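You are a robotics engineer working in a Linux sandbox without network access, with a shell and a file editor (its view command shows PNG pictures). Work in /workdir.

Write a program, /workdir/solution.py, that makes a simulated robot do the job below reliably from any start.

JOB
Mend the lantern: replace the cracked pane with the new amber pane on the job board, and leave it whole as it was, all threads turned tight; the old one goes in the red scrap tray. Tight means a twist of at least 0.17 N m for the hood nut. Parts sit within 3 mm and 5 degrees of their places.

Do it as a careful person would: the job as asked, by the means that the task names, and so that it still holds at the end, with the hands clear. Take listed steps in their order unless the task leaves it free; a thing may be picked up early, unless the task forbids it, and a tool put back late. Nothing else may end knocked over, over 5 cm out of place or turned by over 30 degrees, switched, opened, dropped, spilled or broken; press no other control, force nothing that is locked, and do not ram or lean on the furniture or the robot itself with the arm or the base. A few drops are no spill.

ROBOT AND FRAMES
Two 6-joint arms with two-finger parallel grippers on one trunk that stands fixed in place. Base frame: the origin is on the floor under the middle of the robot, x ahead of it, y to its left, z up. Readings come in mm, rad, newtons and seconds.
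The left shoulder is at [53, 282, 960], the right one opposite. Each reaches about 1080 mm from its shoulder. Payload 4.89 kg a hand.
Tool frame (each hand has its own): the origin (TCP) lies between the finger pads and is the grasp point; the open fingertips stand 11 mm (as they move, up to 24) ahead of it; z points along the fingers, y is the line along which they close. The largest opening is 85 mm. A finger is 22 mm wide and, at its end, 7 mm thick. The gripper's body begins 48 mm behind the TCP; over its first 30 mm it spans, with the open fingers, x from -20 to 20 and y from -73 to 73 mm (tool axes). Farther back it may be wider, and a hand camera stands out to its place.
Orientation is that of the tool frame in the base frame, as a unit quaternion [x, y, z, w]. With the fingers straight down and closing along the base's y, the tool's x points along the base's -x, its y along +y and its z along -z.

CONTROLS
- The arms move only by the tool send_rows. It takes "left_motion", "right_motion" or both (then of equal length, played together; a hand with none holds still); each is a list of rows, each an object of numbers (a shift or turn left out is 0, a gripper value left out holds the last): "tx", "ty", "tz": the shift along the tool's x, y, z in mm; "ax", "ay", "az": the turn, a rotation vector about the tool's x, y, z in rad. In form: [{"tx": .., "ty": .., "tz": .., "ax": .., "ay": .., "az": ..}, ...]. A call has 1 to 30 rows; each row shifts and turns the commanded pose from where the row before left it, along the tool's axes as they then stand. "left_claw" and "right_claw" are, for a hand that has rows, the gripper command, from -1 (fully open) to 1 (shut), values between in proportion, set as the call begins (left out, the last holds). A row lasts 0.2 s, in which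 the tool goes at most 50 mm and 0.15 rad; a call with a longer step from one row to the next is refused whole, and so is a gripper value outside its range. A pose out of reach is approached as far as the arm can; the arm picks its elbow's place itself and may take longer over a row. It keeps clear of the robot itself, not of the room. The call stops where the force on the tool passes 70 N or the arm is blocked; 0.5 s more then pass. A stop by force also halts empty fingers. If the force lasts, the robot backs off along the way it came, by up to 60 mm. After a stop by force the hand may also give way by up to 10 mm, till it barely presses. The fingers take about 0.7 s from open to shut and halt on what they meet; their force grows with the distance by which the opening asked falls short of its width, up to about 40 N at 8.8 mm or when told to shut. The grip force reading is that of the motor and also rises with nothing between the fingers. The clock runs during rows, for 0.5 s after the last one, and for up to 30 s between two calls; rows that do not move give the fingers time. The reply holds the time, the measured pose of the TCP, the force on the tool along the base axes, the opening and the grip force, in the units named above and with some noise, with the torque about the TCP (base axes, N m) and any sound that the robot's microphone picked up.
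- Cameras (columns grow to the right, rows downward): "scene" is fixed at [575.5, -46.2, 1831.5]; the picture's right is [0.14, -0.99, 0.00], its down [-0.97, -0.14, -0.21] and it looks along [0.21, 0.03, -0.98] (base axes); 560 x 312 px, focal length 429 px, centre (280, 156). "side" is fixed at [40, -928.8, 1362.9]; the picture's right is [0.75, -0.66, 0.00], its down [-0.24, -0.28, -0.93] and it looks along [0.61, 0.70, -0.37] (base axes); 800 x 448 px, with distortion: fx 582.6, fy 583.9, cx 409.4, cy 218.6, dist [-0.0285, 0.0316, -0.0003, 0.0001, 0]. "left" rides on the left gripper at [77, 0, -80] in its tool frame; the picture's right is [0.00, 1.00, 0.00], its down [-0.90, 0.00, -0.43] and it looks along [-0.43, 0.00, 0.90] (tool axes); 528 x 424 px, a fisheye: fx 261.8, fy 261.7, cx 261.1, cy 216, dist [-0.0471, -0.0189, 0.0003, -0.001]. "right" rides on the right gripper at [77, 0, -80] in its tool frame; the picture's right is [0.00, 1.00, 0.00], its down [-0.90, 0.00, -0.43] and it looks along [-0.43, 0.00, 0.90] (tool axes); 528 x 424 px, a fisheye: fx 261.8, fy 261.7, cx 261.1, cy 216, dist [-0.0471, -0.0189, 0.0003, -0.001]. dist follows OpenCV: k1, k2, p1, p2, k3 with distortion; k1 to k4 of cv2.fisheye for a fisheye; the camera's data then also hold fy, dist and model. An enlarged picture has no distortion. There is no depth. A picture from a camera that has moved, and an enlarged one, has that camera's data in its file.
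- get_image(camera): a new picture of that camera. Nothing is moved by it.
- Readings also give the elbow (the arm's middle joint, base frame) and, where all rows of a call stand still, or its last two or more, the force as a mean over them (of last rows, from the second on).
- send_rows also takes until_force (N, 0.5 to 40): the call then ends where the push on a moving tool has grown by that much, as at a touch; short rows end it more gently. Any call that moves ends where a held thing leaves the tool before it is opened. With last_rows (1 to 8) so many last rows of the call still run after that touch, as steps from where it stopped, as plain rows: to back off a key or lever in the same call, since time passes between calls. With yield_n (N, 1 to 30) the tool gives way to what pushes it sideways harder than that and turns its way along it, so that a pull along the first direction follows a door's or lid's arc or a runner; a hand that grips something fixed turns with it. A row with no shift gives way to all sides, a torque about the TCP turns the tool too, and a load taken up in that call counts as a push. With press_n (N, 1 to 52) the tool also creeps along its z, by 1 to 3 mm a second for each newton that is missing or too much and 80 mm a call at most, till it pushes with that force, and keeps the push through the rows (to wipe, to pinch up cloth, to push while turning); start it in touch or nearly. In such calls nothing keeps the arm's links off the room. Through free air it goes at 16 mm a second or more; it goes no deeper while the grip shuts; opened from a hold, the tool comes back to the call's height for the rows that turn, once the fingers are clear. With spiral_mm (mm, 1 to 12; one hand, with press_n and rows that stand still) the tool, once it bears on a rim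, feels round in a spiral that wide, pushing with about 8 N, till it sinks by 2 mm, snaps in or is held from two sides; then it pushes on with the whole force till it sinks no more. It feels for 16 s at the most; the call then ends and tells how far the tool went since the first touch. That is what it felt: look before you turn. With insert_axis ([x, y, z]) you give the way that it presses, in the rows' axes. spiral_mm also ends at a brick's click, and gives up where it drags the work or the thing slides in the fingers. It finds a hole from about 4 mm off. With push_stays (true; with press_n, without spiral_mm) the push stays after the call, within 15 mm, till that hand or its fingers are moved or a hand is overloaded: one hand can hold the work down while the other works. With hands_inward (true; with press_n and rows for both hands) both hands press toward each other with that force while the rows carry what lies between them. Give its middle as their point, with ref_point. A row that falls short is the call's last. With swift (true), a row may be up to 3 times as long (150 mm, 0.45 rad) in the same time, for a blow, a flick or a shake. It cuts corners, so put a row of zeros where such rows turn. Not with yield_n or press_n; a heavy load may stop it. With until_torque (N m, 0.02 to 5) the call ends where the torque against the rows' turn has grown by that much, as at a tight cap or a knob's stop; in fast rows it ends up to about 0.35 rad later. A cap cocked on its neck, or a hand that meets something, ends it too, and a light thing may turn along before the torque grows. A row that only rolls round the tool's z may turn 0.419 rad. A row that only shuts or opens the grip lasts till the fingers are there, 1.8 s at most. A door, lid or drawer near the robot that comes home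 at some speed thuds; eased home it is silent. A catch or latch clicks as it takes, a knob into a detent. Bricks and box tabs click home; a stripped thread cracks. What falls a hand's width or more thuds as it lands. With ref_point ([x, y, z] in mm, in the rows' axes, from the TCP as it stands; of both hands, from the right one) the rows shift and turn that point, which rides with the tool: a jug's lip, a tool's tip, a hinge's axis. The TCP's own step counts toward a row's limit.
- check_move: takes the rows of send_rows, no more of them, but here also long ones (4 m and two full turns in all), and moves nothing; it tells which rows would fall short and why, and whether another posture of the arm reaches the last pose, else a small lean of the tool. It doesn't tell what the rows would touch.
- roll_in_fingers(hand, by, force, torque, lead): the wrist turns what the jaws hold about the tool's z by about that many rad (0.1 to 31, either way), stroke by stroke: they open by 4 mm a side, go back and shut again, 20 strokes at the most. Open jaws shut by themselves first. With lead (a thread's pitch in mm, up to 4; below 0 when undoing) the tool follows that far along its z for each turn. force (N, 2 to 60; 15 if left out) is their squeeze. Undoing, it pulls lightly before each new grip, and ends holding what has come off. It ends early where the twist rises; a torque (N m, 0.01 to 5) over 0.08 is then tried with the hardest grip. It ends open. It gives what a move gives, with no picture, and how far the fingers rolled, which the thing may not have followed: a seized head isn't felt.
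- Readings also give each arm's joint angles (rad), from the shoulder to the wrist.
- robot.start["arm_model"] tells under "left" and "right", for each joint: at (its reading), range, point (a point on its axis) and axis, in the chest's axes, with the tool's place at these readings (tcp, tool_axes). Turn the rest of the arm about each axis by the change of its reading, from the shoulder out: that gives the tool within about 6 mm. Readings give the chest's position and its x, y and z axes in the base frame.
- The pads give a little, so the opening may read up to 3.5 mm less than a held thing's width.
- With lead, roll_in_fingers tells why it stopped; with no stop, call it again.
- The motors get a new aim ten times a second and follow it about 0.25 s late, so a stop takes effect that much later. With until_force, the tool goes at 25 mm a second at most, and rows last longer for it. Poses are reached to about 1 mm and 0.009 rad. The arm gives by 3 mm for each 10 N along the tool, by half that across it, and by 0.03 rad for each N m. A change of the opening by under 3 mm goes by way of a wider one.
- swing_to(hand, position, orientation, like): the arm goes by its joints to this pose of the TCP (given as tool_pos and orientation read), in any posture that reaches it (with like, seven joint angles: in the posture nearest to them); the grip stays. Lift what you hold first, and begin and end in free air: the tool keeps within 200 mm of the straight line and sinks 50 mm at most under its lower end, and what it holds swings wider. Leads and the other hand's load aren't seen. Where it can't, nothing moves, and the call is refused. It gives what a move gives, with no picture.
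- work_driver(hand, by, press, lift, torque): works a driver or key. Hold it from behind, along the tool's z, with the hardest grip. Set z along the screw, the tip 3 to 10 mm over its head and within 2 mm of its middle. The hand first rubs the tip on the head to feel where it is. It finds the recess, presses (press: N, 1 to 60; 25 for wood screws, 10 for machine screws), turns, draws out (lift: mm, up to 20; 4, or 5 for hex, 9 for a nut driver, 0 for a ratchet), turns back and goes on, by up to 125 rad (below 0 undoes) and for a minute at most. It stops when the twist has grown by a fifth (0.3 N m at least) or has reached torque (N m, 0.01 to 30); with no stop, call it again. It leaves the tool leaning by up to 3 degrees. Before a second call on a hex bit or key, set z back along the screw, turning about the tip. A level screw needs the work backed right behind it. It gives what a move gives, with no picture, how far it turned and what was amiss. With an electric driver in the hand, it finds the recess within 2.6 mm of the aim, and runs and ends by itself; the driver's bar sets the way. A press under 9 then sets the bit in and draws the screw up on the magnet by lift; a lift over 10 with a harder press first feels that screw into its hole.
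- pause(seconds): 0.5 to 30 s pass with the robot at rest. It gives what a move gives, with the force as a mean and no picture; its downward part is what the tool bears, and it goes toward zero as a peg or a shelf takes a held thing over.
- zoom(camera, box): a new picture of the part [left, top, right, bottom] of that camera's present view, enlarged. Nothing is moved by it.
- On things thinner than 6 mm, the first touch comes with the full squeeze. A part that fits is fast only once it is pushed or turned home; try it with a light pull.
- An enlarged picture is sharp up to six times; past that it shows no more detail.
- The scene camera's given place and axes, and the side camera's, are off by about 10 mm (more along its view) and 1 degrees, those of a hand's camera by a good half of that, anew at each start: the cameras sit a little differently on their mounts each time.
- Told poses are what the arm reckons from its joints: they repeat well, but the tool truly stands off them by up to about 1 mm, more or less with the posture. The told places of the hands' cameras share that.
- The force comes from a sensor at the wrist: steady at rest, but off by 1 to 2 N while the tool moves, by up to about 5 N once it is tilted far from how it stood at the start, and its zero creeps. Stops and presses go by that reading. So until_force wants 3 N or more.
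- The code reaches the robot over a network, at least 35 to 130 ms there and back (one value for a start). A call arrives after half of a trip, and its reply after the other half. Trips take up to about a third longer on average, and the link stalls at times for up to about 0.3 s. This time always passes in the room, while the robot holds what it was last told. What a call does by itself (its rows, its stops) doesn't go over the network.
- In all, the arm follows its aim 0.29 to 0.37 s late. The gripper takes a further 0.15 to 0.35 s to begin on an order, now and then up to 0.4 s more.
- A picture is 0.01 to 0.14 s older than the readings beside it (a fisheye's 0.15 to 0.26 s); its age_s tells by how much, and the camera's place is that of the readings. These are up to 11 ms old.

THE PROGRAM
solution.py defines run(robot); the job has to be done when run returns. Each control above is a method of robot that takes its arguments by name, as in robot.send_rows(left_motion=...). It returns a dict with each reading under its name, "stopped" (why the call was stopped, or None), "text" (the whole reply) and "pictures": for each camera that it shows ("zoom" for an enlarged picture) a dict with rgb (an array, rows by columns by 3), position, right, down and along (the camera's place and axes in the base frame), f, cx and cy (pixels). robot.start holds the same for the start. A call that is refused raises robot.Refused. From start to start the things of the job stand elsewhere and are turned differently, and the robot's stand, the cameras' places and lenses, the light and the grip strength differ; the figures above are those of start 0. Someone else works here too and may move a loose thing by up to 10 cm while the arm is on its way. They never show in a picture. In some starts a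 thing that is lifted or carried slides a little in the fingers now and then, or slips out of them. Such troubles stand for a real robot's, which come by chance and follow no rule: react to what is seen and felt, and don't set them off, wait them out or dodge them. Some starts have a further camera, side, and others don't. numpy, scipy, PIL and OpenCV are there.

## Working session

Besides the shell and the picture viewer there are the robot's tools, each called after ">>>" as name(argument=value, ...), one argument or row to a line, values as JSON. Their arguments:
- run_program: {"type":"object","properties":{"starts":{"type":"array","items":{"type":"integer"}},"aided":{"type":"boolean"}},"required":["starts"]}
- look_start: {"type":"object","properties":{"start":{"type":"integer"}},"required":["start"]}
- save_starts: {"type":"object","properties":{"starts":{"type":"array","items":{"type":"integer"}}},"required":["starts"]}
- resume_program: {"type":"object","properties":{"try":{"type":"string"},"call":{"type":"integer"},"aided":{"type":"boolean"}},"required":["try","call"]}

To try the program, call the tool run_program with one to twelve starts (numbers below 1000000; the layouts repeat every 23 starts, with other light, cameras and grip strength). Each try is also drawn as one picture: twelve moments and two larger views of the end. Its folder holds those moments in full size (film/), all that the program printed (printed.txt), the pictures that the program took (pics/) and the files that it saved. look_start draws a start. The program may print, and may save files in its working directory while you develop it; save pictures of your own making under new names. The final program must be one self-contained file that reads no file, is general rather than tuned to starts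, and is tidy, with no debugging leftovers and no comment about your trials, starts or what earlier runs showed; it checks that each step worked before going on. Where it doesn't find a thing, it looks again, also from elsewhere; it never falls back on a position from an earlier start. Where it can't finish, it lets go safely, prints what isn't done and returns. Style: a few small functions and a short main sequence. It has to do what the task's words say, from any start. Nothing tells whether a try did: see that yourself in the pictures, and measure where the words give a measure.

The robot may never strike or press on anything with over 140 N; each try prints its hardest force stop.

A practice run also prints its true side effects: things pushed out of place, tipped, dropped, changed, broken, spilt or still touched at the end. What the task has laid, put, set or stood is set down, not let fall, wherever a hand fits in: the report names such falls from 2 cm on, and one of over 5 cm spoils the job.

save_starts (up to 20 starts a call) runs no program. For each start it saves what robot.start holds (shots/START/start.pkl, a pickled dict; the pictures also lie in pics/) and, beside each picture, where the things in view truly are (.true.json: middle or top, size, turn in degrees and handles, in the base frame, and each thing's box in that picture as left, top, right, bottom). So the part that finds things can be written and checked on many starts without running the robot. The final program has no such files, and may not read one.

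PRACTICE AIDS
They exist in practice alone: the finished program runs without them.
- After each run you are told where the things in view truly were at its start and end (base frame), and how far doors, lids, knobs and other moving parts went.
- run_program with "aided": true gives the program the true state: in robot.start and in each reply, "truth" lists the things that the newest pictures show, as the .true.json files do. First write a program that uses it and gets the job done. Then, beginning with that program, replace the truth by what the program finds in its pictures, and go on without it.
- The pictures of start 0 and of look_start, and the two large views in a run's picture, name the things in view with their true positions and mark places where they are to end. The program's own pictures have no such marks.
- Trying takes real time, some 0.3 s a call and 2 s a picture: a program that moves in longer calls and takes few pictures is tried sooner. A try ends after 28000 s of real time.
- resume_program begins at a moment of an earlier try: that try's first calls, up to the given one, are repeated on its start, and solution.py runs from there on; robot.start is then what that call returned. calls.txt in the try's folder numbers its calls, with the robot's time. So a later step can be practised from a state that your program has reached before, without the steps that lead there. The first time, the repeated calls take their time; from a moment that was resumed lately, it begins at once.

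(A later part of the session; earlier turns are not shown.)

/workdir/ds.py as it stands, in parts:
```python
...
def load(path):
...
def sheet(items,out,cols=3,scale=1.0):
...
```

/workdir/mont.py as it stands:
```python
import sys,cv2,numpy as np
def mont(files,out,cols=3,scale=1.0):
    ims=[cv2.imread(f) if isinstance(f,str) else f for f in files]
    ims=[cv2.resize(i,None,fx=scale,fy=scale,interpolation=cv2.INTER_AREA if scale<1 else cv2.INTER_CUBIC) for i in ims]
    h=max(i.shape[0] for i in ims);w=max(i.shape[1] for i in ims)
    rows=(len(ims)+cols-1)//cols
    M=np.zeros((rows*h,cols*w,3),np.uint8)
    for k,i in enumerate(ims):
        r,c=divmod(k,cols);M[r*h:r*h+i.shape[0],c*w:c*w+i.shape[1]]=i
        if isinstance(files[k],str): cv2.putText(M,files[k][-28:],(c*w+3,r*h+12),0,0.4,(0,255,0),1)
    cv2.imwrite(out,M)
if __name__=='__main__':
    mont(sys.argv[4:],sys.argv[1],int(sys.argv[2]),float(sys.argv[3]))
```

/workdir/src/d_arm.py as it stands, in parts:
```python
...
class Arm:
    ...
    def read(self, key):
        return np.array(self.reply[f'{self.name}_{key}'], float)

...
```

>>> run_program(
  starts=[140,141,142,143,144,145,146,147,148,149,150,151],
  aided=true,
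)

```text
start 140: the program crashed; ended at 1116 s after 521 calls; force stops 0; side effects: lantern nut0 is still touched; lantern hood was dropped, not set down; lantern keeper was dropped, not set down; picture: runs/045_start140/film.png
truly, at the start (base frame, mm): amber pane middle [865.0, 200.0, 812.0], turned -90.0 degrees; amber pane middle [825.0, -50.0, 828.0], turned 0.0 degrees; amber pane middle [825.0, 50.0, 828.0], turned 0.0 degrees; brass keeper middle [825.0, 0.0, 892.0], turned -90.0 degrees; lantern hood middle [825.0, 0.0, 923.0], turned -90.0 degrees; hood nut middle [775.0, 50.0, 908.0], turned -90.0 degrees; hood nut middle [875.0, -50.0, 908.0], turned -90.0 degrees; cracked pane middle [775.0, 0.0, 828.0], turned -90.0 degrees; red scrap tray top [845.0, -290.0, 759.0], turned -90.0 degrees
truly, at the end (base frame, mm): amber pane middle [776.0, -1.0, 828.0], turned -90.0 degrees; amber pane middle [826.0, -51.0, 828.0], turned 0.0 degrees; amber pane middle [825.0, 49.0, 828.0], turned 0.0 degrees; brass keeper middle [826.0, -1.0, 892.0], turned -90.0 degrees; lantern hood middle [826.0, 0.0, 923.0], turned -90.0 degrees; hood nut middle [775.0, 49.0, 910.0], turned -35.0 degrees; hood nut middle [791.0, -149.0, 762.0], turned -43.0 degrees; cracked pane middle [847.0, -314.0, 761.0], turned -180.0 degrees; red scrap tray top [845.0, -290.0, 759.0], turned -90.0 degrees; lantern frame middle [825.0, -1.0, 830.0], turned -90.0 degrees; job board middle [795.0, 0.0, 755.0], turned -90.0 degrees; scrap tray middle [845.0, -290.0, 770.0], turned -90.0 degrees
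DROP hood [-108.  293.  166.]
DROP keeper [ 44. 318.  85.]
DROP keeper [ 17. 124. 165.]
DROP keeper [ 19. 144. 177.]
DROP hood [-95. 261. 165.]
DROP hood [ -9.  22. 165.]
cannot find the hood
cannot find the hood
DROP near nut [-45.  99. 210.]
t 1116.0 pics 176 cpu 250
Traceback (most recent call last):
  File "solution.py", line 1269, in run
    try: _run(_Robot(robot))
         ~~~~^^^^^^^^^^^^^^^
  File "solution.py", line 1195, in run
    persist(bench, work_on, *steps[0])
    ~~~~~~~^^^^^^^^^^^^^^^^^^^^^^^^^^^
  File "solution.py", line 1221, in g
    r = f(*a, **k)
  File "solution.py", line 1221, in g
    r = f(*a, **k)
  File "solution.py", line 1178, in persist
    if step(bench, *details):
       ~~~~^^^^^^^^^^^^^^^^^
  File "solution.py", line 1171, in work_on
    work(bench, part)
    ~~~~^^^^^^^^^^^^^
  File "solution.py", line 1128, in screw_on
    if arm.read('opening') < nut.width - 3:
       ^^^
NameError: name 'arm' is not defined. Did you mean: 'Arm'?

start 141: the program ran to its end; ended at 1325 s after 682 calls; force stops 0; side effects: none; picture: runs/045_start141/film.png
truly, at the start (base frame, mm): amber pane middle [865.0, 250.0, 812.0], turned -90.0 degrees; amber pane middle [825.0, 0.0, 828.0], turned 0.0 degrees; amber pane middle [825.0, 100.0, 828.0], turned 0.0 degrees; brass keeper middle [825.0, 50.0, 892.0], turned -90.0 degrees; lantern hood middle [825.0, 50.0, 923.0], turned -90.0 degrees; hood nut middle [775.0, 100.0, 908.0], turned -90.0 degrees; hood nut middle [875.0, 0.0, 908.0], turned -90.0 degrees; cracked pane middle [775.0, 50.0, 828.0], turned -90.0 degrees; red scrap tray top [845.0, -240.0, 759.0], turned -90.0 degrees
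truly, at the end (base frame, mm): amber pane middle [775.0, 48.0, 828.0], turned -90.0 degrees; amber pane middle [825.0, -1.0, 828.0], turned 0.0 degrees; amber pane middle [875.0, 49.0, 828.0], turned -89.0 degrees; amber pane middle [824.0, 99.0, 828.0], turned 1.0 degrees; brass keeper middle [763.0, 92.0, 846.0], turned -105.0 degrees; lantern hood middle [707.0, 362.0, 781.0], turned -91.0 degrees; hood nut middle [789.0, 199.0, 762.0], turned 180.0 degrees; hood nut middle [791.0, -100.0, 762.0], turned -14.0 degrees; cracked pane middle [847.0, -264.0, 761.0], turned 180.0 degrees; red scrap tray top [845.0, -240.0, 759.0], turned -90.0 degrees; lantern frame middle [824.0, 49.0, 830.0], turned -89.0 degrees; job board middle [795.0, 50.0, 755.0], turned -90.0 degrees; scrap tray middle [845.0, -240.0, 770.0], turned -90.0 degrees
DROP hood [-114.  316.   86.]
the keeper slipped out of the fingers
DROP keeper [-28.  38. 164.]
cannot find the keeper
cannot find the keeper
cannot find the keeper
cannot find the keeper
cannot find the keeper
cannot find the keeper
cannot find the keeper
cannot find the keeper
cannot find the keeper
cannot find the keeper
cannot find the keeper
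cannot find the keeper
giving up; not done: fit_in keeper, fit_in hood, screw_on near nut, screw_on far nut
t 1325.0 pics 344 cpu 488

start 142: the program ran to its end; ended at 507 s after 265 calls; force stops 0; side effects: none; picture: runs/045_start142/film.png
truly, at the start (base frame, mm): amber pane middle [865.0, 200.0, 812.0], turned -90.0 degrees; amber pane middle [825.0, -50.0, 828.0], turned 0.0 degrees; amber pane middle [825.0, 50.0, 828.0], turned 0.0 degrees; brass keeper middle [825.0, 0.0, 892.0], turned -90.0 degrees; lantern hood middle [825.0, 0.0, 923.0], turned -90.0 degrees; hood nut middle [775.0, 50.0, 908.0], turned -90.0 degrees; hood nut middle [875.0, -50.0, 908.0], turned -90.0 degrees; cracked pane middle [775.0, 0.0, 828.0], turned -90.0 degrees; red scrap tray top [845.0, -290.0, 759.0], turned -90.0 degrees; scrap tray middle [845.0, -290.0, 770.0], turned -90.0 degrees
truly, at the end (base frame, mm): amber pane middle [865.0, 200.0, 812.0], turned -90.0 degrees; amber pane middle [826.0, -51.0, 828.0], turned 1.0 degrees; amber pane middle [876.0, 0.0, 828.0], turned -89.0 degrees; amber pane middle [825.0, 49.0, 828.0], turned 1.0 degrees; brass keeper middle [756.0, 161.0, 774.0], turned -92.0 degrees; lantern hood middle [757.0, 159.0, 792.0], turned -86.0 degrees; hood nut middle [790.0, 152.0, 763.0], turned -174.0 degrees; hood nut middle [790.0, -150.0, 762.0], turned -43.0 degrees; cracked pane middle [776.0, -2.0, 828.0], turned -89.0 degrees; red scrap tray top [845.0, -290.0, 759.0], turned -90.0 degrees; lantern frame middle [825.0, -1.0, 830.0], turned -89.0 degrees; job board middle [795.0, 0.0, 755.0], turned -90.0 degrees; scrap tray middle [845.0, -290.0, 770.0], turned -90.0 degrees
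DROP hood [-66. 180. 166.]
DROP keeper [-65. 176. 166.]
no hand can get at the keeper
no hand can get at the keeper
no hand can get at the keeper
no hand can get at the keeper
no hand can get at the keeper
no hand can get at the keeper
no hand can get at the keeper
no hand can get at the keeper
no hand can get at the keeper
no hand can get at the keeper
no hand can get at the keeper
no hand can get at the keeper
no hand can get at the keeper
giving up; not done: park keeper, scrap cracked pane, fit_in new pane, fit_in keeper, fit_in hood, screw_on near nut, screw_on far nut
t 506.7 pics 66 cpu 77

start 143: the program crashed; ended at 996 s after 441 calls; force stops 0; side effects: lantern nut0 is still touched; picture: runs/045_start143/film.png
truly, at the start (base frame, mm): amber pane middle [865.0, 200.0, 812.0], turned -90.0 degrees; amber pane middle [825.0, -50.0, 828.0], turned 0.0 degrees; amber pane middle [825.0, 50.0, 828.0], turned 0.0 degrees; brass keeper middle [825.0, 0.0, 892.0], turned -90.0 degrees; lantern hood middle [825.0, 0.0, 923.0], turned -90.0 degrees; hood nut middle [775.0, 50.0, 908.0], turned -90.0 degrees; hood nut middle [875.0, -50.0, 908.0], turned -90.0 degrees; cracked pane middle [775.0, 0.0, 828.0], turned -90.0 degrees; red scrap tray top [845.0, -290.0, 759.0], turned -90.0 degrees
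truly, at the end (base frame, mm): amber pane middle [776.0, -1.0, 828.0], turned -90.0 degrees; amber pane middle [825.0, -51.0, 828.0], turned 0.0 degrees; amber pane middle [876.0, -1.0, 828.0], turned -90.0 degrees; amber pane middle [826.0, 49.0, 828.0], turned 0.0 degrees; brass keeper middle [826.0, 0.0, 892.0], turned -90.0 degrees; lantern hood middle [825.0, -1.0, 923.0], turned 90.0 degrees; hood nut middle [776.0, 49.0, 910.0], turned 87.0 degrees; hood nut middle [790.0, -150.0, 762.0], turned -42.0 degrees; cracked pane middle [845.0, -315.0, 761.0], turned -180.0 degrees; red scrap tray top [845.0, -290.0, 759.0], turned -90.0 degrees; lantern frame middle [825.0, -1.0, 830.0], turned -90.0 degrees; job board middle [795.0, 0.0, 755.0], turned -90.0 degrees; scrap tray middle [845.0, -290.0, 770.0], turned -90.0 degrees
DROP hood [-117.  315.   52.]
DROP keeper [-117.  150.  131.]
DROP keeper [  0.   0. 165.]
DROP keeper [ -1.  -1. 158.]
DROP hood [-116.  314.  119.]
DROP hood [-25.  67. 165.]
DROP near nut [-36. 156. 163.]
the near nut slipped out of the fingers
t 995.6 pics 119 cpu 146
Traceback (most recent call last):
  File "solution.py", line 1269, in run
    try: _run(_Robot(robot))
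         ~~~~^^^^^^^^^^^^^^^
  File "solution.py", line 1195, in run
    persist(bench, work_on, *steps[0])
    ~~~~~~~^^^^^^^^^^^^^^^^^^^^^^^^^^^
  File "solution.py", line 1221, in g
    r = f(*a, **k)
  File "solution.py", line 1221, in g
    r = f(*a, **k)
  File "solution.py", line 1178, in persist
    if step(bench, *details):
       ~~~~^^^^^^^^^^^^^^^^^
  File "solution.py", line 1171, in work_on
    work(bench, part)
    ~~~~^^^^^^^^^^^^^
  File "solution.py", line 1128, in screw_on
    if arm.read('opening') < nut.width - 3:
       ^^^
NameError: name 'arm' is not defined. Did you mean: 'Arm'?

start 144: the program ran to its end; ended at 1214 s after 633 calls; force stops 0; side effects: none; picture: runs/045_start144/film.png
truly, at the start (base frame, mm): amber pane middle [865.0, 200.0, 812.0], turned -90.0 degrees; amber pane middle [825.0, -50.0, 828.0], turned 0.0 degrees; amber pane middle [825.0, 50.0, 828.0], turned 0.0 degrees; brass keeper middle [825.0, 0.0, 892.0], turned -90.0 degrees; lantern hood middle [825.0, 0.0, 923.0], turned -90.0 degrees; hood nut middle [775.0, 50.0, 908.0], turned -90.0 degrees; hood nut middle [875.0, -50.0, 908.0], turned -90.0 degrees; cracked pane middle [775.0, 0.0, 828.0], turned -90.0 degrees; red scrap tray top [845.0, -290.0, 759.0], turned -90.0 degrees
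truly, at the end (base frame, mm): amber pane middle [865.0, 200.0, 812.0], turned -90.0 degrees; amber pane middle [825.0, -50.0, 828.0], turned 0.0 degrees; amber pane middle [875.0, 0.0, 828.0], turned -90.0 degrees; amber pane middle [825.0, 49.0, 828.0], turned 0.0 degrees; brass keeper middle [772.0, 56.0, 844.0], turned -124.0 degrees; lantern hood middle [723.0, 277.0, 781.0], turned -89.0 degrees; hood nut middle [791.0, 151.0, 762.0], turned -180.0 degrees; hood nut middle [790.0, -151.0, 762.0], turned -43.0 degrees; cracked pane middle [776.0, -1.0, 828.0], turned -90.0 degrees; red scrap tray top [845.0, -290.0, 759.0], turned -90.0 degrees; scrap tray middle [845.0, -290.0, 770.0], turned -90.0 degrees; lantern leaflet middle [1104.0, -286.0, 873.0], turned -97.0 degrees; lantern frame middle [825.0, 0.0, 830.0], turned -90.0 degrees; job board middle [795.0, 0.0, 755.0], turned -90.0 degrees
DROP hood [-109.  292.  167.]
DROP keeper [-74.  86. 166.]
cannot find the keeper
cannot find the keeper
cannot find the keeper
cannot find the keeper
cannot find the keeper
cannot find the keeper
cannot find the keeper
cannot find the keeper
cannot find the keeper
cannot find the keeper
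cannot find the keeper
cannot find the keeper
cannot find the keeper
giving up; not done: park keeper, scrap cracked pane, fit_in new pane, fit_in keeper, fit_in hood, screw_on near nut, screw_on far nut
t 1213.5 pics 343 cpu 511

start 145: the program ran to its end; ended at 1199 s after 589 calls; force stops 0; side effects: none; picture: runs/045_start145/film.png
truly, at the start (base frame, mm): amber pane middle [865.0, 150.0, 812.0], turned -90.0 degrees; amber pane middle [825.0, -100.0, 828.0], turned 0.0 degrees; brass keeper middle [825.0, -50.0, 892.0], turned -90.0 degrees; lantern hood middle [825.0, -50.0, 923.0], turned -90.0 degrees; hood nut middle [775.0, 0.0, 908.0], turned -90.0 degrees; hood nut middle [875.0, -100.0, 908.0], turned -90.0 degrees; cracked pane middle [775.0, -50.0, 828.0], turned -90.0 degrees; red scrap tray top [845.0, -340.0, 759.0], turned -90.0 degrees; scrap tray middle [845.0, -340.0, 770.0], turned -90.0 degrees
truly, at the end (base frame, mm): amber pane middle [865.0, 150.0, 812.0], turned -90.0 degrees; amber pane middle [826.0, -101.0, 828.0], turned 0.0 degrees; amber pane middle [875.0, -51.0, 828.0], turned -90.0 degrees; amber pane middle [825.0, -1.0, 828.0], turned 0.0 degrees; brass keeper middle [758.0, -17.0, 847.0], turned -67.0 degrees; lantern hood middle [708.0, 263.0, 781.0], turned -89.0 degrees; hood nut middle [791.0, 98.0, 762.0], turned -177.0 degrees; hood nut middle [789.0, -199.0, 762.0], turned -41.0 degrees; cracked pane middle [776.0, -51.0, 828.0], turned -90.0 degrees; red scrap tray top [845.0, -340.0, 759.0], turned -90.0 degrees; lantern frame middle [825.0, -51.0, 830.0], turned -90.0 degrees; job board middle [795.0, -50.0, 755.0], turned -90.0 degrees; scrap tray middle [845.0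, -340.0, 770.0], turned -90.0 degrees
DROP hood [-26.  68. 167.]
DROP hood [-121.  314.   63.]
DROP keeper [-45.  56. 166.]
cannot find the keeper
cannot find the keeper
cannot find the keeper
cannot find the keeper
cannot find the keeper
cannot find the keeper
cannot find the keeper
cannot find the keeper
cannot find the keeper
cannot find the keeper
cannot find the keeper
cannot find the keeper
cannot find the keeper
giving up; not done: park keeper, scrap cracked pane, fit_in new pane, fit_in keeper, fit_in hood, screw_on near nut, screw_on far nut
t 1198.9 pics 287 cpu 465

start 146: the program ran to its end; ended at 1346 s after 664 calls; force stops 0; side effects: none; picture: runs/045_start146/film.png
truly, at the start (base frame, mm): amber pane middle [865.0, 200.0, 812.0], turned -90.0 degrees; amber pane middle [825.0, -50.0, 828.0], turned 0.0 degrees; amber pane middle [825.0, 50.0, 828.0], turned 0.0 degrees; brass keeper middle [825.0, 0.0, 892.0], turned -90.0 degrees; lantern hood middle [825.0, 0.0, 923.0], turned -90.0 degrees; hood nut middle [775.0, 50.0, 908.0], turned -90.0 degrees; hood nut middle [875.0, -50.0, 908.0], turned -90.0 degrees; cracked pane middle [775.0, 0.0, 828.0], turned -90.0 degrees; red scrap tray top [845.0, -290.0, 759.0], turned -90.0 degrees; scrap tray middle [845.0, -290.0, 770.0], turned -90.0 degrees; lantern frame middle [824.0, 0.0, 830.0], turned -90.0 degrees; job board middle [795.0, 0.0, 755.0], turned -90.0 degrees
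truly, at the end (base frame, mm): amber pane middle [776.0, -1.0, 828.0], turned -90.0 degrees; amber pane middle [825.0, -51.0, 828.0], turned 0.0 degrees; amber pane middle [875.0, -1.0, 828.0], turned -90.0 degrees; amber pane middle [825.0, 49.0, 828.0], turned 0.0 degrees; brass keeper middle [768.0, 48.0, 844.0], turned -115.0 degrees; lantern hood middle [714.0, 297.0, 781.0], turned -90.0 degrees; hood nut middle [790.0, 149.0, 762.0], turned -180.0 degrees; hood nut middle [790.0, -150.0, 762.0], turned -44.0 degrees; cracked pane middle [846.0, -315.0, 761.0], turned 180.0 degrees; red scrap tray top [845.0, -291.0, 759.0], turned -90.0 degrees; scrap tray middle [845.0, -291.0, 770.0], turned -90.0 degrees; lantern frame middle [825.0, -1.0, 830.0], turned -90.0 degrees; job board middle [795.0, 0.0, 755.0], turned -90.0 degrees
DROP hood [-17.  44. 167.]
DROP hood [-117.  315.  167.]
DROP keeper [-116.  151.   72.]
DROP keeper [-16.  18. 165.]
cannot find the keeper
cannot find the keeper
cannot find the keeper
cannot find the keeper
cannot find the keeper
cannot find the keeper
cannot find the keeper
cannot find the keeper
cannot find the keeper
cannot find the keeper
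cannot find the keeper
cannot find the keeper
giving up; not done: fit_in keeper, fit_in hood, screw_on near nut, screw_on far nut
t 1345.6 pics 311 cpu 468

start 147: the program ran to its end; ended at 1347 s after 678 calls; force stops 0; side effects: none; picture: runs/045_start147/film.png
truly, at the start (base frame, mm): amber pane middle [865.0, 150.0, 812.0], turned -90.0 degrees; amber pane middle [825.0, -100.0, 828.0], turned 0.0 degrees; amber pane middle [825.0, 0.0, 828.0], turned 0.0 degrees; brass keeper middle [825.0, -50.0, 892.0], turned -90.0 degrees; lantern hood middle [825.0, -50.0, 923.0], turned -90.0 degrees; hood nut middle [775.0, 0.0, 908.0], turned -90.0 degrees; hood nut middle [875.0, -100.0, 908.0], turned -90.0 degrees; cracked pane middle [775.0, -50.0, 828.0], turned -90.0 degrees; red scrap tray top [845.0, -340.0, 759.0], turned -90.0 degrees
truly, at the end (base frame, mm): amber pane middle [775.0, -50.0, 828.0], turned -90.0 degrees; amber pane middle [825.0, -101.0, 828.0], turned 0.0 degrees; amber pane middle [875.0, -51.0, 828.0], turned -90.0 degrees; amber pane middle [825.0, -1.0, 828.0], turned 0.0 degrees; brass keeper middle [762.0, -8.0, 847.0], turned -85.0 degrees; lantern hood middle [709.0, 264.0, 781.0], turned -91.0 degrees; hood nut middle [789.0, 99.0, 762.0], turned -180.0 degrees; hood nut middle [790.0, -200.0, 762.0], turned -42.0 degrees; cracked pane middle [844.0, -365.0, 761.0], turned 180.0 degrees; red scrap tray top [845.0, -341.0, 759.0], turned -90.0 degrees; lantern frame middle [824.0, -51.0, 830.0], turned -90.0 degrees; job board middle [795.0, -50.0, 755.0], turned -90.0 degrees; scrap tray middle [845.0, -341.0, 770.0], turned -90.0 degrees
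DROP hood [-113.  316.   50.]
DROP keeper [-120.  151.  166.]
DROP keeper [-15.  20. 165.]
cannot find the keeper
cannot find the keeper
cannot find the keeper
cannot find the keeper
cannot find the keeper
cannot find the keeper
cannot find the keeper
cannot find the keeper
cannot find the keeper
cannot find the keeper
cannot find the keeper
cannot find the keeper
cannot find the keeper
giving up; not done: fit_in keeper, fit_in hood, screw_on near nut, screw_on far nut
t 1346.8 pics 337 cpu 489

start 148: the program ran to its end; ended at 578 s after 263 calls; force stops 0; side effects: none; picture: runs/045_start148/film.png
truly, at the start (base frame, mm): amber pane middle [865.0, 200.0, 812.0], turned -90.0 degrees; amber pane middle [825.0, -50.0, 828.0], turned 0.0 degrees; amber pane middle [825.0, 50.0, 828.0], turned 0.0 degrees; brass keeper middle [825.0, 0.0, 892.0], turned -90.0 degrees; lantern hood middle [825.0, 0.0, 923.0], turned -90.0 degrees; hood nut middle [775.0, 50.0, 908.0], turned -90.0 degrees; hood nut middle [875.0, -50.0, 908.0], turned -90.0 degrees; cracked pane middle [775.0, 0.0, 828.0], turned -90.0 degrees; red scrap tray top [845.0, -290.0, 759.0], turned -90.0 degrees
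truly, at the end (base frame, mm): amber pane middle [870.0, 206.0, 812.0], turned -90.0 degrees; amber pane middle [826.0, -51.0, 828.0], turned 0.0 degrees; amber pane middle [876.0, -1.0, 828.0], turned -90.0 degrees; amber pane middle [825.0, 49.0, 828.0], turned 0.0 degrees; brass keeper middle [826.0, -2.0, 892.0], turned -90.0 degrees; lantern hood middle [820.0, 144.0, 782.0], turned 93.0 degrees; hood nut middle [796.0, 149.0, 762.0], turned -171.0 degrees; hood nut middle [789.0, -153.0, 762.0], turned -43.0 degrees; cracked pane middle [776.0, -1.0, 828.0], turned -90.0 degrees; red scrap tray top [845.0, -290.0, 759.0], turned -90.0 degrees; lantern frame middle [825.0, -1.0, 830.0], turned -90.0 degrees; job board middle [795.0, 0.0, 755.0], turned -90.0 degrees; scrap tray middle [845.0, -290.0, 770.0], turned -90.0 degrees
DROP hood [-41. 113. 167.]
no hand can get at the overturned hood
no hand can get at the overturned hood
no hand can get at the overturned hood
no hand can get at the overturned hood
no hand can get at the overturned hood
no hand can get at the overturned hood
no hand can get at the overturned hood
no hand can get at the overturned hood
no hand can get at the overturned hood
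no hand can get at the overturned hood
no hand can get at the overturned hood
no hand can get at the overturned hood
no hand can get at the overturned hood
giving up; not done: park hood, park keeper, scrap cracked pane, fit_in new pane, fit_in keeper, fit_in hood, screw_on near nut, screw_on far nut
t 577.6 pics 76 cpu 152

start 149: the program ran to its end; ended at 1509 s after 763 calls; force stops 0; side effects: lantern keeper was dropped, not set down; lantern hood was dropped, not set down; picture: runs/045_start149/film.png
truly, at the start (base frame, mm): amber pane middle [865.0, 200.0, 812.0], turned -90.0 degrees; amber pane middle [825.0, -50.0, 828.0], turned 0.0 degrees; amber pane middle [825.0, 50.0, 828.0], turned 0.0 degrees; brass keeper middle [825.0, 0.0, 892.0], turned -90.0 degrees; lantern hood middle [825.0, 0.0, 923.0], turned -90.0 degrees; hood nut middle [775.0, 50.0, 908.0], turned -90.0 degrees; hood nut middle [875.0, -50.0, 908.0], turned -90.0 degrees; cracked pane middle [775.0, 0.0, 828.0], turned -90.0 degrees; red scrap tray top [845.0, -290.0, 759.0], turned -90.0 degrees
truly, at the end (base frame, mm): amber pane middle [793.0, -31.0, 828.0], turned -85.0 degrees; amber pane middle [847.0, -76.0, 828.0], turned 5.0 degrees; amber pane middle [893.0, -22.0, 828.0], turned -85.0 degrees; amber pane middle [838.0, 23.0, 828.0], turned 5.0 degrees; brass keeper middle [827.0, -81.0, 888.0], turned -37.0 degrees; lantern hood middle [767.0, 140.0, 794.0], turned -58.0 degrees; hood nut middle [783.0, 135.0, 763.0], turned 178.0 degrees; hood nut middle [788.0, -150.0, 762.0], turned -47.0 degrees; cracked pane middle [846.0, -315.0, 761.0], turned 180.0 degrees; red scrap tray top [846.0, -291.0, 759.0], turned -90.0 degrees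; job board middle [795.0, 0.0, 755.0], turned -90.0 degrees; scrap tray middle [846.0, -291.0, 770.0], turned -90.0 degrees; lantern frame middle [842.0, -27.0, 830.0], turned -85.0 degrees
DROP hood [-25.  66. 167.]
DROP hood [-113.  316.   86.]
DROP keeper [-115.  152.  165.]
DROP keeper [-34. 218. 168.]
DROP hood [-23.  68. 166.]
DROP hood [-32. 121. 166.]
the hood does not go into its seat
cannot find the lantern
cannot find the lantern
cannot find the lantern
cannot find the lantern
cannot find the lantern
cannot find the lantern
cannot find the lantern
cannot find the lantern
cannot find the lantern
cannot find the lantern
giving up; not done: fit_in hood, screw_on near nut, screw_on far nut
t 1508.9 pics 320 cpu 431

start 150: the program crashed; ended at 1018 s after 440 calls; force stops 0; side effects: lantern nut0 is still touched; picture: runs/045_start150/film.png
truly, at the start (base frame, mm): amber pane middle [865.0, 200.0, 812.0], turned -90.0 degrees; amber pane middle [825.0, -50.0, 828.0], turned 0.0 degrees; amber pane middle [825.0, 50.0, 828.0], turned 0.0 degrees; brass keeper middle [825.0, 0.0, 892.0], turned -90.0 degrees; lantern hood middle [825.0, 0.0, 923.0], turned -90.0 degrees; hood nut middle [775.0, 50.0, 908.0], turned -90.0 degrees; hood nut middle [875.0, -50.0, 908.0], turned -90.0 degrees; cracked pane middle [775.0, 0.0, 828.0], turned -90.0 degrees; red scrap tray top [845.0, -290.0, 759.0], turned -90.0 degrees
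truly, at the end (base frame, mm): amber pane middle [775.0, -2.0, 828.0], turned -90.0 degrees; amber pane middle [825.0, -52.0, 828.0], turned 0.0 degrees; amber pane middle [825.0, 48.0, 828.0], turned 0.0 degrees; brass keeper middle [826.0, -2.0, 892.0], turned -90.0 degrees; lantern hood middle [826.0, -1.0, 923.0], turned -90.0 degrees; hood nut middle [775.0, 48.0, 910.0], turned 88.0 degrees; hood nut middle [790.0, -150.0, 762.0], turned -44.0 degrees; cracked pane middle [846.0, -315.0, 761.0], turned 180.0 degrees; red scrap tray top [845.0, -290.0, 759.0], turned -90.0 degrees; lantern frame middle [825.0, -2.0, 830.0], turned -90.0 degrees; job board middle [795.0, 0.0, 755.0], turned -90.0 degrees; scrap tray middle [845.0, -290.0, 770.0], turned -90.0 degrees
DROP hood [-116.  315.  120.]
DROP keeper [-117.  151.   86.]
DROP keeper [ -0.   0. 163.]
DROP keeper [  1.   0. 165.]
DROP hood [ -1.  -0. 165.]
DROP near nut [-50.  51. 209.]
the near nut is no longer where it was
t 1018.4 pics 114 cpu 215
Traceback (most recent call last):
  File "solution.py", line 1269, in run
    try: _run(_Robot(robot))
         ~~~~^^^^^^^^^^^^^^^
  File "solution.py", line 1195, in run
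    persist(bench, work_on, *steps[0])
    ~~~~~~~^^^^^^^^^^^^^^^^^^^^^^^^^^^
  File "solution.py", line 1221, in g
    r = f(*a, **k)
  File "solution.py", line 1221, in g
    r = f(*a, **k)
  File "solution.py", line 1178, in persist
    if step(bench, *details):
       ~~~~^^^^^^^^^^^^^^^^^
  File "solution.py", line 1171, in work_on
    work(bench, part)
    ~~~~^^^^^^^^^^^^^
  File "solution.py", line 1128, in screw_on
    if arm.read('opening') < nut.width - 3:
       ^^^
NameError: name 'arm' is not defined. Did you mean: 'Arm'?

start 151: the program ran to its end; ended at 1745 s after 823 calls; force stops 0; side effects: lantern keeper was dropped, not set down; lantern hood was dropped, not set down; picture: runs/045_start151/film.png
truly, at the start (base frame, mm): amber pane middle [865.0, 200.0, 812.0], turned -90.0 degrees; amber pane middle [825.0, -50.0, 828.0], turned 0.0 degrees; amber pane middle [825.0, 50.0, 828.0], turned 0.0 degrees; brass keeper middle [825.0, 0.0, 892.0], turned -90.0 degrees; lantern hood middle [825.0, 0.0, 923.0], turned -90.0 degrees; hood nut middle [775.0, 50.0, 908.0], turned -90.0 degrees; hood nut middle [875.0, -50.0, 908.0], turned -90.0 degrees; cracked pane middle [775.0, 0.0, 828.0], turned -90.0 degrees; red scrap tray top [845.0, -290.0, 759.0], turned -90.0 degrees
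truly, at the end (base frame, mm): amber pane middle [776.0, -1.0, 828.0], turned -90.0 degrees; amber pane middle [826.0, -51.0, 828.0], turned 0.0 degrees; amber pane middle [876.0, 0.0, 828.0], turned -90.0 degrees; amber pane middle [826.0, 49.0, 829.0], turned 0.0 degrees; brass keeper middle [827.0, 0.0, 892.0], turned -90.0 degrees; lantern hood middle [795.0, 125.0, 813.0], turned -94.0 degrees; hood nut middle [788.0, 193.0, 762.0], turned 155.0 degrees; hood nut middle [790.0, -149.0, 762.0], turned -43.0 degrees; cracked pane middle [846.0, -314.0, 761.0], turned 180.0 degrees; red scrap tray top [845.0, -290.0, 759.0], turned -90.0 degrees; lantern frame middle [825.0, -1.0, 830.0], turned -90.0 degrees; job board middle [795.0, 0.0, 755.0], turned -90.0 degrees; scrap tray middle [845.0, -290.0, 770.0], turned -90.0 degrees
DROP hood [-116.  314.  143.]
DROP keeper [-120.  151.  166.]
DROP hood [-25.  68. 165.]
cannot find the hood
cannot find the hood
cannot find the hood
cannot find the hood
cannot find the hood
cannot find the hood
cannot find the hood
cannot find the hood
cannot find the hood
cannot find the hood
cannot find the hood
cannot find the hood
cannot find the hood
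giving up; not done: fit_in hood, screw_on near nut, screw_on far nut
t 1744.8 pics 470 cpu 861
```

```bash
cd /workdir && sed -i "s/        if arm.read('opening') < nut.width - 3:/        if stroke.arm.read('opening') < nut.width - 3:/" src/f_job.py && python3 -m pyflakes --version 2>&1 | head -1; cat ds.py; python3 - <<'E'
import cv2,numpy as np
from mont import mont
ims=[]
for s in (141,144,145,146,148,149,151,142):
    im=cv2.imread(f'runs/045_start{s}/film.png')[600:,640:]
    im=cv2.resize(im,(480,300),interpolation=cv2.INTER_AREA)
    import glob
    f=sorted(glob.glob(f'runs/045_start{s}/pics/*_left.png')+glob.glob(f'runs/045_start{s}/pics/*_right.png'))
    print(s,len(f),f[-1])
E
for d in $(grep -rE "(hood|keeper) slipped" runs --include=log.txt -l | sort); do python3 - <<E
L=open('$d').read().split('\n')
for i,l in enumerate(L):
    if 'hood slipped' in l or 'keeper slipped' in l:
        ph=[x for x in L[:i] if x.startswith('==')][-1]
        mv=[x for x in L[:i] if x.startswith('    ')][-1]
        fo=[x[x.index('->'):][:48] for x in L[i:i+80] if 'identify' in x and ('hood True' in x or 'keeper True' in x)][:1]
        print('$d'[5:17],ph,mv.strip()[:42],fo)
E
done
```

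```text
python3.13: No module named pyflakes
import pickle, numpy as np, cv2
def load(path):
    out=[]
    with open(path if path.endswith('.pkl') else path+'/data.pkl','rb') as f:
        while True:
            try: d=pickle.load(f)
            except EOFError: break
            d['pic']['rgb']=cv2.imdecode(np.frombuffer(d['pic'].pop('png'),np.uint8),1)
            out.append(d)
    return out
def sheet(items,out,cols=3,scale=1.0):
    ims=[]
    for lab,im in items:
        im=cv2.resize(np.ascontiguousarray(im[...,::-1]),None,fx=scale,fy=scale,interpolation=cv2.INTER_AREA if scale<1 else cv2.INTER_CUBIC)
        cv2.putText(im,str(lab),(4,16),0,0.55,(0,255,0),1,cv2.LINE_AA); ims.append(im)
    h=max(i.shape[0] for i in ims); w=max(i.shape[1] for i in ims)
    rows=(len(ims)+cols-1)//cols
    S=np.zeros((rows*h,cols*w,3),np.uint8)
    for k,im in enumerate(ims): S[k//cols*h:k//cols*h+im.shape[0],k%cols*w:k%cols*w+im.shape[1]]=im
    cv2.imwrite(out,S)
141 85 runs/045_start141/pics/735_left.png
144 91 runs/045_start144/pics/685_right.png
145 94 runs/045_start145/pics/636_left.png
146 87 runs/045_start146/pics/718_right.png
148 38 runs/045_start148/pics/302_left.png
149 77 runs/045_start149/pics/820_left.png
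151 92 runs/045_start151/pics/878_left.png
142 27 runs/045_start142/pics/302_left.png
019_start17/ == park keeper l t=365.4 n=12 [721.4, 282.1, 923.3] F [-0 []
020_start3/l == park keeper l t=394.1 n=6 [825.0, 97.8, 938.1] F [0.0, ['-> [ 824.6   47.6  888.     0.1    0.  -179.8] e']
021_start1/l == park keeper l t=376.8 n=6 [825.6, 49.0, 937.4] F [0.4, ['-> [ 825.     0.6  887.5    0.    -0.2 -179.1] e']
021_start20/ == park keeper l t=369.3 n=12 [824.5, 151.8, 944.5] F [-0 ['-> [824.4 100.8 887.7  -0.2   0.3 179.7] err [0.']
024_start70/ == park keeper l t=389.1 n=15 [706.6, 199.1, 856.3] F [0. ['-> [706.6 125.1 755.2   0.   -0.1   0.3] ']
025_start91/ == fit_in keeper l t=539.5 n=17 [825.9, 50.3, 948.1] F [1.0 ['-> [811.9  -9.1 896.2  10.5   0.5  -4.7] ']
031_start115 == park hood l t=359.9 n=18 [770.2, 186.2, 983.2] F [0. []
034_start121 == fit_in hood l t=598.6 n=23 [735.1, 229.4, 982.5] F [0. ['-> [706.  313.3 756.6  -0.1  -0.1  -0.1] ']
034_start125 == fit_in hood l t=618.2 n=23 [732.6, 240.2, 981.6] F [-0 ['-> [706.4 314.7 755.3  -0.1   0.1   0.4] ']
045_start141 == fit_in keeper l t=545.1 n=6 [708.1, 249.3, 806.0] F [0.7 ['-> [708.5 199.2 755.2  -0.   -0.2   0.6] err [-0']
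```

```bash
cd /workdir && cat > v1.py <<'E'
from ds import *
import sys
items=[]
for s in (141,144,145,146,148,149,151,142):
    D=load(f'runs/045_start{s}')
    # last whole views from in front of the lantern
    c=[d for d in D if d['pic'].get('model')=='fisheye'][-8:]
    L=c[-1]['poses']['lantern'][:3,3]
    d=min(c,key=lambda d:np.linalg.norm(d['tool'][:2,3]-L[:2]-(-130,100)))
    items.append((f"{s} #{d['n']}",d['pic']['rgb'][20:330,90:440]))
sheet(items,'v/fail45.png',4,1.1)
E
python3 v1.py; grep -n "DROP hood \[-32" -A400 runs/045_start149/log.txt | grep -v "(hunt\|(tint" | cut -c1-150 | sed -n '1,200p' | grep -v "^[0-9]*-    l t=.*n=[0-9] .*op 85" | head -60
```

```text
451:TROUBLE DROP hood [-32. 121. 166.]
452-    l t=811.5 n=2 [788.1, 119.9, 982.9] F [1.1, 1.6, 1.8] Tz -0.03 op 45.6 {'t_claw': -0.07} 
453-    l t=812.3 n=1 [788.1, 119.9, 982.9] F [1.1, 1.6, 1.2] Tz -0.03 op 45.6 {'_force': 15.0} 
454-    l t=815.6 n=10 [698.0, 336.5, 1004.3] F [0.6, 1.3, 1.3] Tz 0.01 op 85.1 {'t_claw': -1.0} 
456-  identify hood False #95 0.17 0.16 0.16 0.16 [727.7 336.3 755.9   0.   -0.   90.6] -> [727.7 336.3 755.9   0.   -0.   90.6] 
459-  identify hood True #97 0.76 0.76 0.72 0.72 [774.3 137.  755.8   0.    0.   36. ] -> [774.9 135.  770.   -1.8  -0.2  32.9] err [-0.1 -1.  -1.1] t
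460-  hunt hood True #97 0.76 0.76 0.72 0.72
461-  plan hood ('left', (-12, 11), (-44, 10), array([825.5,  -1.4, 897.8,   0. ,   0. ,   0.7]))
464-  identify lantern True #98 0.71 0.71 0.71 0.71 [825.5  -1.4 755.8   0.    0.    0.7] -> [826.   -2.6 755.8   0.2  -0.4   1.2] 
465-  stud #99 0.78 0.49 0.29 [774.61  47.69 901.5 ] [0.7 1.7 0. ]
466-  stud #100 0.82 0.82 0.46 [876.59 -50.89 902.  ] [0.7 1.1 0. ]
467-    l t=834.3 n=8 [771.4, 137.1, 946.9] F [-0.3, 0.9, 1.6] Tz -0.01 op 39.1 {'t_claw': 0.07} 
468-    l t=837.8 n=7 [771.6, 137.3, 888.0] F [0.4, 1.1, 2.2] Tz -0.02 op 39.1 {'_force': 8.0} 
469-  sight hood True #101 0.80 [774.8 134.8 770.   -1.8  -0.2  32.8] err [-0.3 -1.2 -1. ] tyaw -58.0 tilt 2
470-    l t=840.3 n=3 [771.7, 137.0, 856.9] F [0.9, 1.2, 2.2] Tz -0.03 op 39.1 {'_force': 8.0} 
471-    l t=841.6 n=3 [770.3, 137.9, 856.0] F [0.3, 0.8, 1.6] Tz -0.01 op 39.1  
472-    l t=843.5 n=6 [770.7, 137.6, 830.5] F [0.2, 1.2, 1.8] Tz -0.02 op 39.1 {'_force': 4.0} 
473-    l t=845.0 n=1 [770.7, 137.6, 830.5] F [0.1, 0.9, 2.0] Tz -0.01 op 23.6 {'t_claw': 1.0} 
474-    l t=846.9 n=6 [770.4, 137.4, 855.0] F [0.2, 1.8, -1.0] Tz -0.05 op 23.6 {'_force': 8.0} 
475-    l t=850.6 n=15 [821.7, 1.1, 981.4] F [-2.0, 3.4, 0.5] Tz -0.09 op 23.6  
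476-  held hood #102 0.20 0.18 0.14 [ 0.  0. -0.  0. -0. -0.] err [ 8.2 -8.8 -4.4] tyaw -107.0 tilt 57
477-    l t=852.1 n=3 [820.9, 0.6, 980.2] F [-6.4, 2.9, 12.1] Tz -0.26 op 23.6  
478-    l t=853.4 n=3 [821.7, -0.1, 979.9] F [-12.4, 2.4, 24.7] Tz -0.41 op 23.6  
479-    l t=854.6 n=7 [822.5, 0.5, 980.8] F [-3.6, 1.2, 3.4] Tz -0.15 op 23.6 {'_force': 4.0} ['stopped in row 3 (left hand): the force on the tool ch
480-    l t=855.9 n=3 [823.6, 0.2, 981.5] F [-5.3, 1.7, 4.4] Tz -0.31 op 23.6  
481-  held hood #103 0.21 0.19 0.14 [ 0.  0. -0.  0. -0. -0.] err [ 8.3 -8.6 -4.5] tyaw -109.0 tilt 58
482-    l t=857.5 n=3 [823.0, 0.4, 980.9] F [-8.2, -0.2, 15.8] Tz -0.31 op 23.6  
483-    l t=858.7 n=3 [822.5, 0.0, 979.9] F [-12.1, -1.4, 27.0] Tz -0.39 op 23.6  
484-    l t=859.9 n=7 [822.6, 0.4, 980.5] F [-3.3, 3.5, 1.3] Tz -0.08 op 23.6 {'_force': 4.0} ['stopped in row 3 (left hand): the force on the tool ch
485-    l t=861.2 n=3 [822.8, 0.1, 980.6] F [-3.1, 2.6, 4.0] Tz -0.15 op 23.6  
486-  held hood #104 0.17 0.15 0.15 [ 0.  0. -0.  0. -0. -0.] err [ 8.  -8.5 -5. ] tyaw -109.0 tilt 58
487-    l t=862.7 n=3 [822.7, -0.5, 980.3] F [-7.5, 3.2, 13.6] Tz -0.27 op 23.6  
488-    l t=864.0 n=3 [823.2, -0.3, 979.9] F [-12.1, 0.3, 25.3] Tz -0.46 op 23.6  
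489-    l t=865.2 n=7 [823.1, -0.2, 980.2] F [-3.7, 2.6, 1.1] Tz -0.08 op 23.6 {'_force': 4.0} ['stopped in row 3 (left hand): the force on the tool c
490-    l t=866.5 n=3 [823.6, -0.5, 980.4] F [-3.8, -0.4, 2.2] Tz -0.19 op 23.6  
491-  held hood #105 0.20 0.14 0.14 [ 0.  0. -0.  0. -0. -0.] err [ 7.9 -9.5 -5.4] tyaw -110.0 tilt 59
492-    l t=868.0 n=3 [822.2, -0.2, 979.4] F [-3.9, -0.1, 11.3] Tz -0.23 op 23.6  
493-    l t=869.3 n=3 [821.2, -0.3, 978.3] F [-9.4, -1.6, 21.7] Tz -0.35 op 23.6  
494-    l t=870.5 n=7 [821.2, -0.3, 978.8] F [-2.9, 3.4, 1.4] Tz -0.08 op 23.6 {'_force': 4.0} ['stopped in row 3 (left hand): the force on the tool c
495-    l t=871.8 n=3 [822.2, 0.2, 979.2] F [-3.3, 1.1, 0.8] Tz -0.18 op 23.6  
496-  held hood #106 0.18 0.18 0.13 [ 0.  0. -0.  0. -0. -0.] err [ 8.3 -8.9 -4.6] tyaw -109.0 tilt 56
497-    l t=873.3 n=3 [822.2, 0.1, 978.7] F [-8.9, 0.5, 11.1] Tz -0.37 op 23.6  
498-    l t=874.6 n=3 [822.0, 0.5, 978.6] F [-11.3, -2.3, 21.4] Tz -0.42 op 23.6  
499-    l t=875.9 n=7 [822.0, 0.9, 979.0] F [-3.2, 3.4, 0.6] Tz -0.03 op 23.6 {'_force': 4.0} ['stopped in row 3 (left hand): the force on the tool ch
500-    l t=877.1 n=3 [823.2, 1.2, 979.8] F [-3.0, 0.4, 1.6] Tz -0.18 op 23.6  
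501-  held hood #107 0.20 0.18 0.17 [ 0.  0. -0.  0. -0. -0.] err [ 8.5 -8.7 -5. ] tyaw -108.0 tilt 56
502-    l t=878.6 n=3 [822.3, -0.5, 978.4] F [-7.3, 4.1, 12.0] Tz -0.3 op 23.6  
503-    l t=879.9 n=3 [822.7, -0.7, 978.1] F [-10.2, 1.7, 20.0] Tz -0.44 op 23.6  
504-    l t=881.1 n=7 [823.4, -0.4, 979.3] F [-3.0, 2.1, 1.6] Tz -0.11 op 23.6 {'_force': 4.0} ['stopped in row 3 (left hand): the force on the tool c
505-    l t=882.4 n=3 [824.1, -0.4, 980.1] F [-2.5, 0.5, 3.2] Tz -0.14 op 23.6  
506-  held hood #108 0.21 0.18 0.16 [ 0.  0. -0.  0. -0. -0.] err [ 8.2 -8.9 -4.6] tyaw -109.0 tilt 57
507-    l t=883.9 n=3 [823.7, 0.3, 979.4] F [-5.3, -2.8, 12.2] Tz -0.28 op 23.6  
508-    l t=885.2 n=3 [823.4, 1.3, 978.6] F [-11.5, -2.9, 23.2] Tz -0.43 op 23.6  
509-    l t=886.5 n=7 [823.8, 1.9, 978.9] F [-2.8, 2.1, 0.9] Tz -0.07 op 23.6 {'_force': 4.0} ['stopped in row 3 (left hand): the force on the tool ch
510-    l t=887.8 n=3 [824.1, 1.1, 979.3] F [-2.5, 1.3, 1.3] Tz -0.16 op 23.6  
511-  held hood #109 0.20 0.18 0.15 [ 0.  0. -0.  0. -0. -0.] err [ 8.4 -8.6 -4.4] tyaw -109.0 tilt 55
512-    l t=889.4 n=3 [821.4, -1.1, 977.6] F [-4.2, 2.2, 9.7] Tz -0.27 op 23.6  
513-    l t=890.7 n=3 [821.3, -1.2, 977.1] F [-7.1, 0.7, 17.0] Tz -0.39 op 23.6  
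514-    l t=891.9 n=7 [822.3, -0.4, 978.1] F [-2.0, 1.1, 1.6] Tz -0.12 op 23.6 {'_force': 4.0} ['stopped in row 3 (left hand): the force on the tool c
515-    l t=893.2 n=3 [823.4, 0.5, 979.2] F [-1.4, -0.4, 1.0] Tz -0.15 op 23.6  
```

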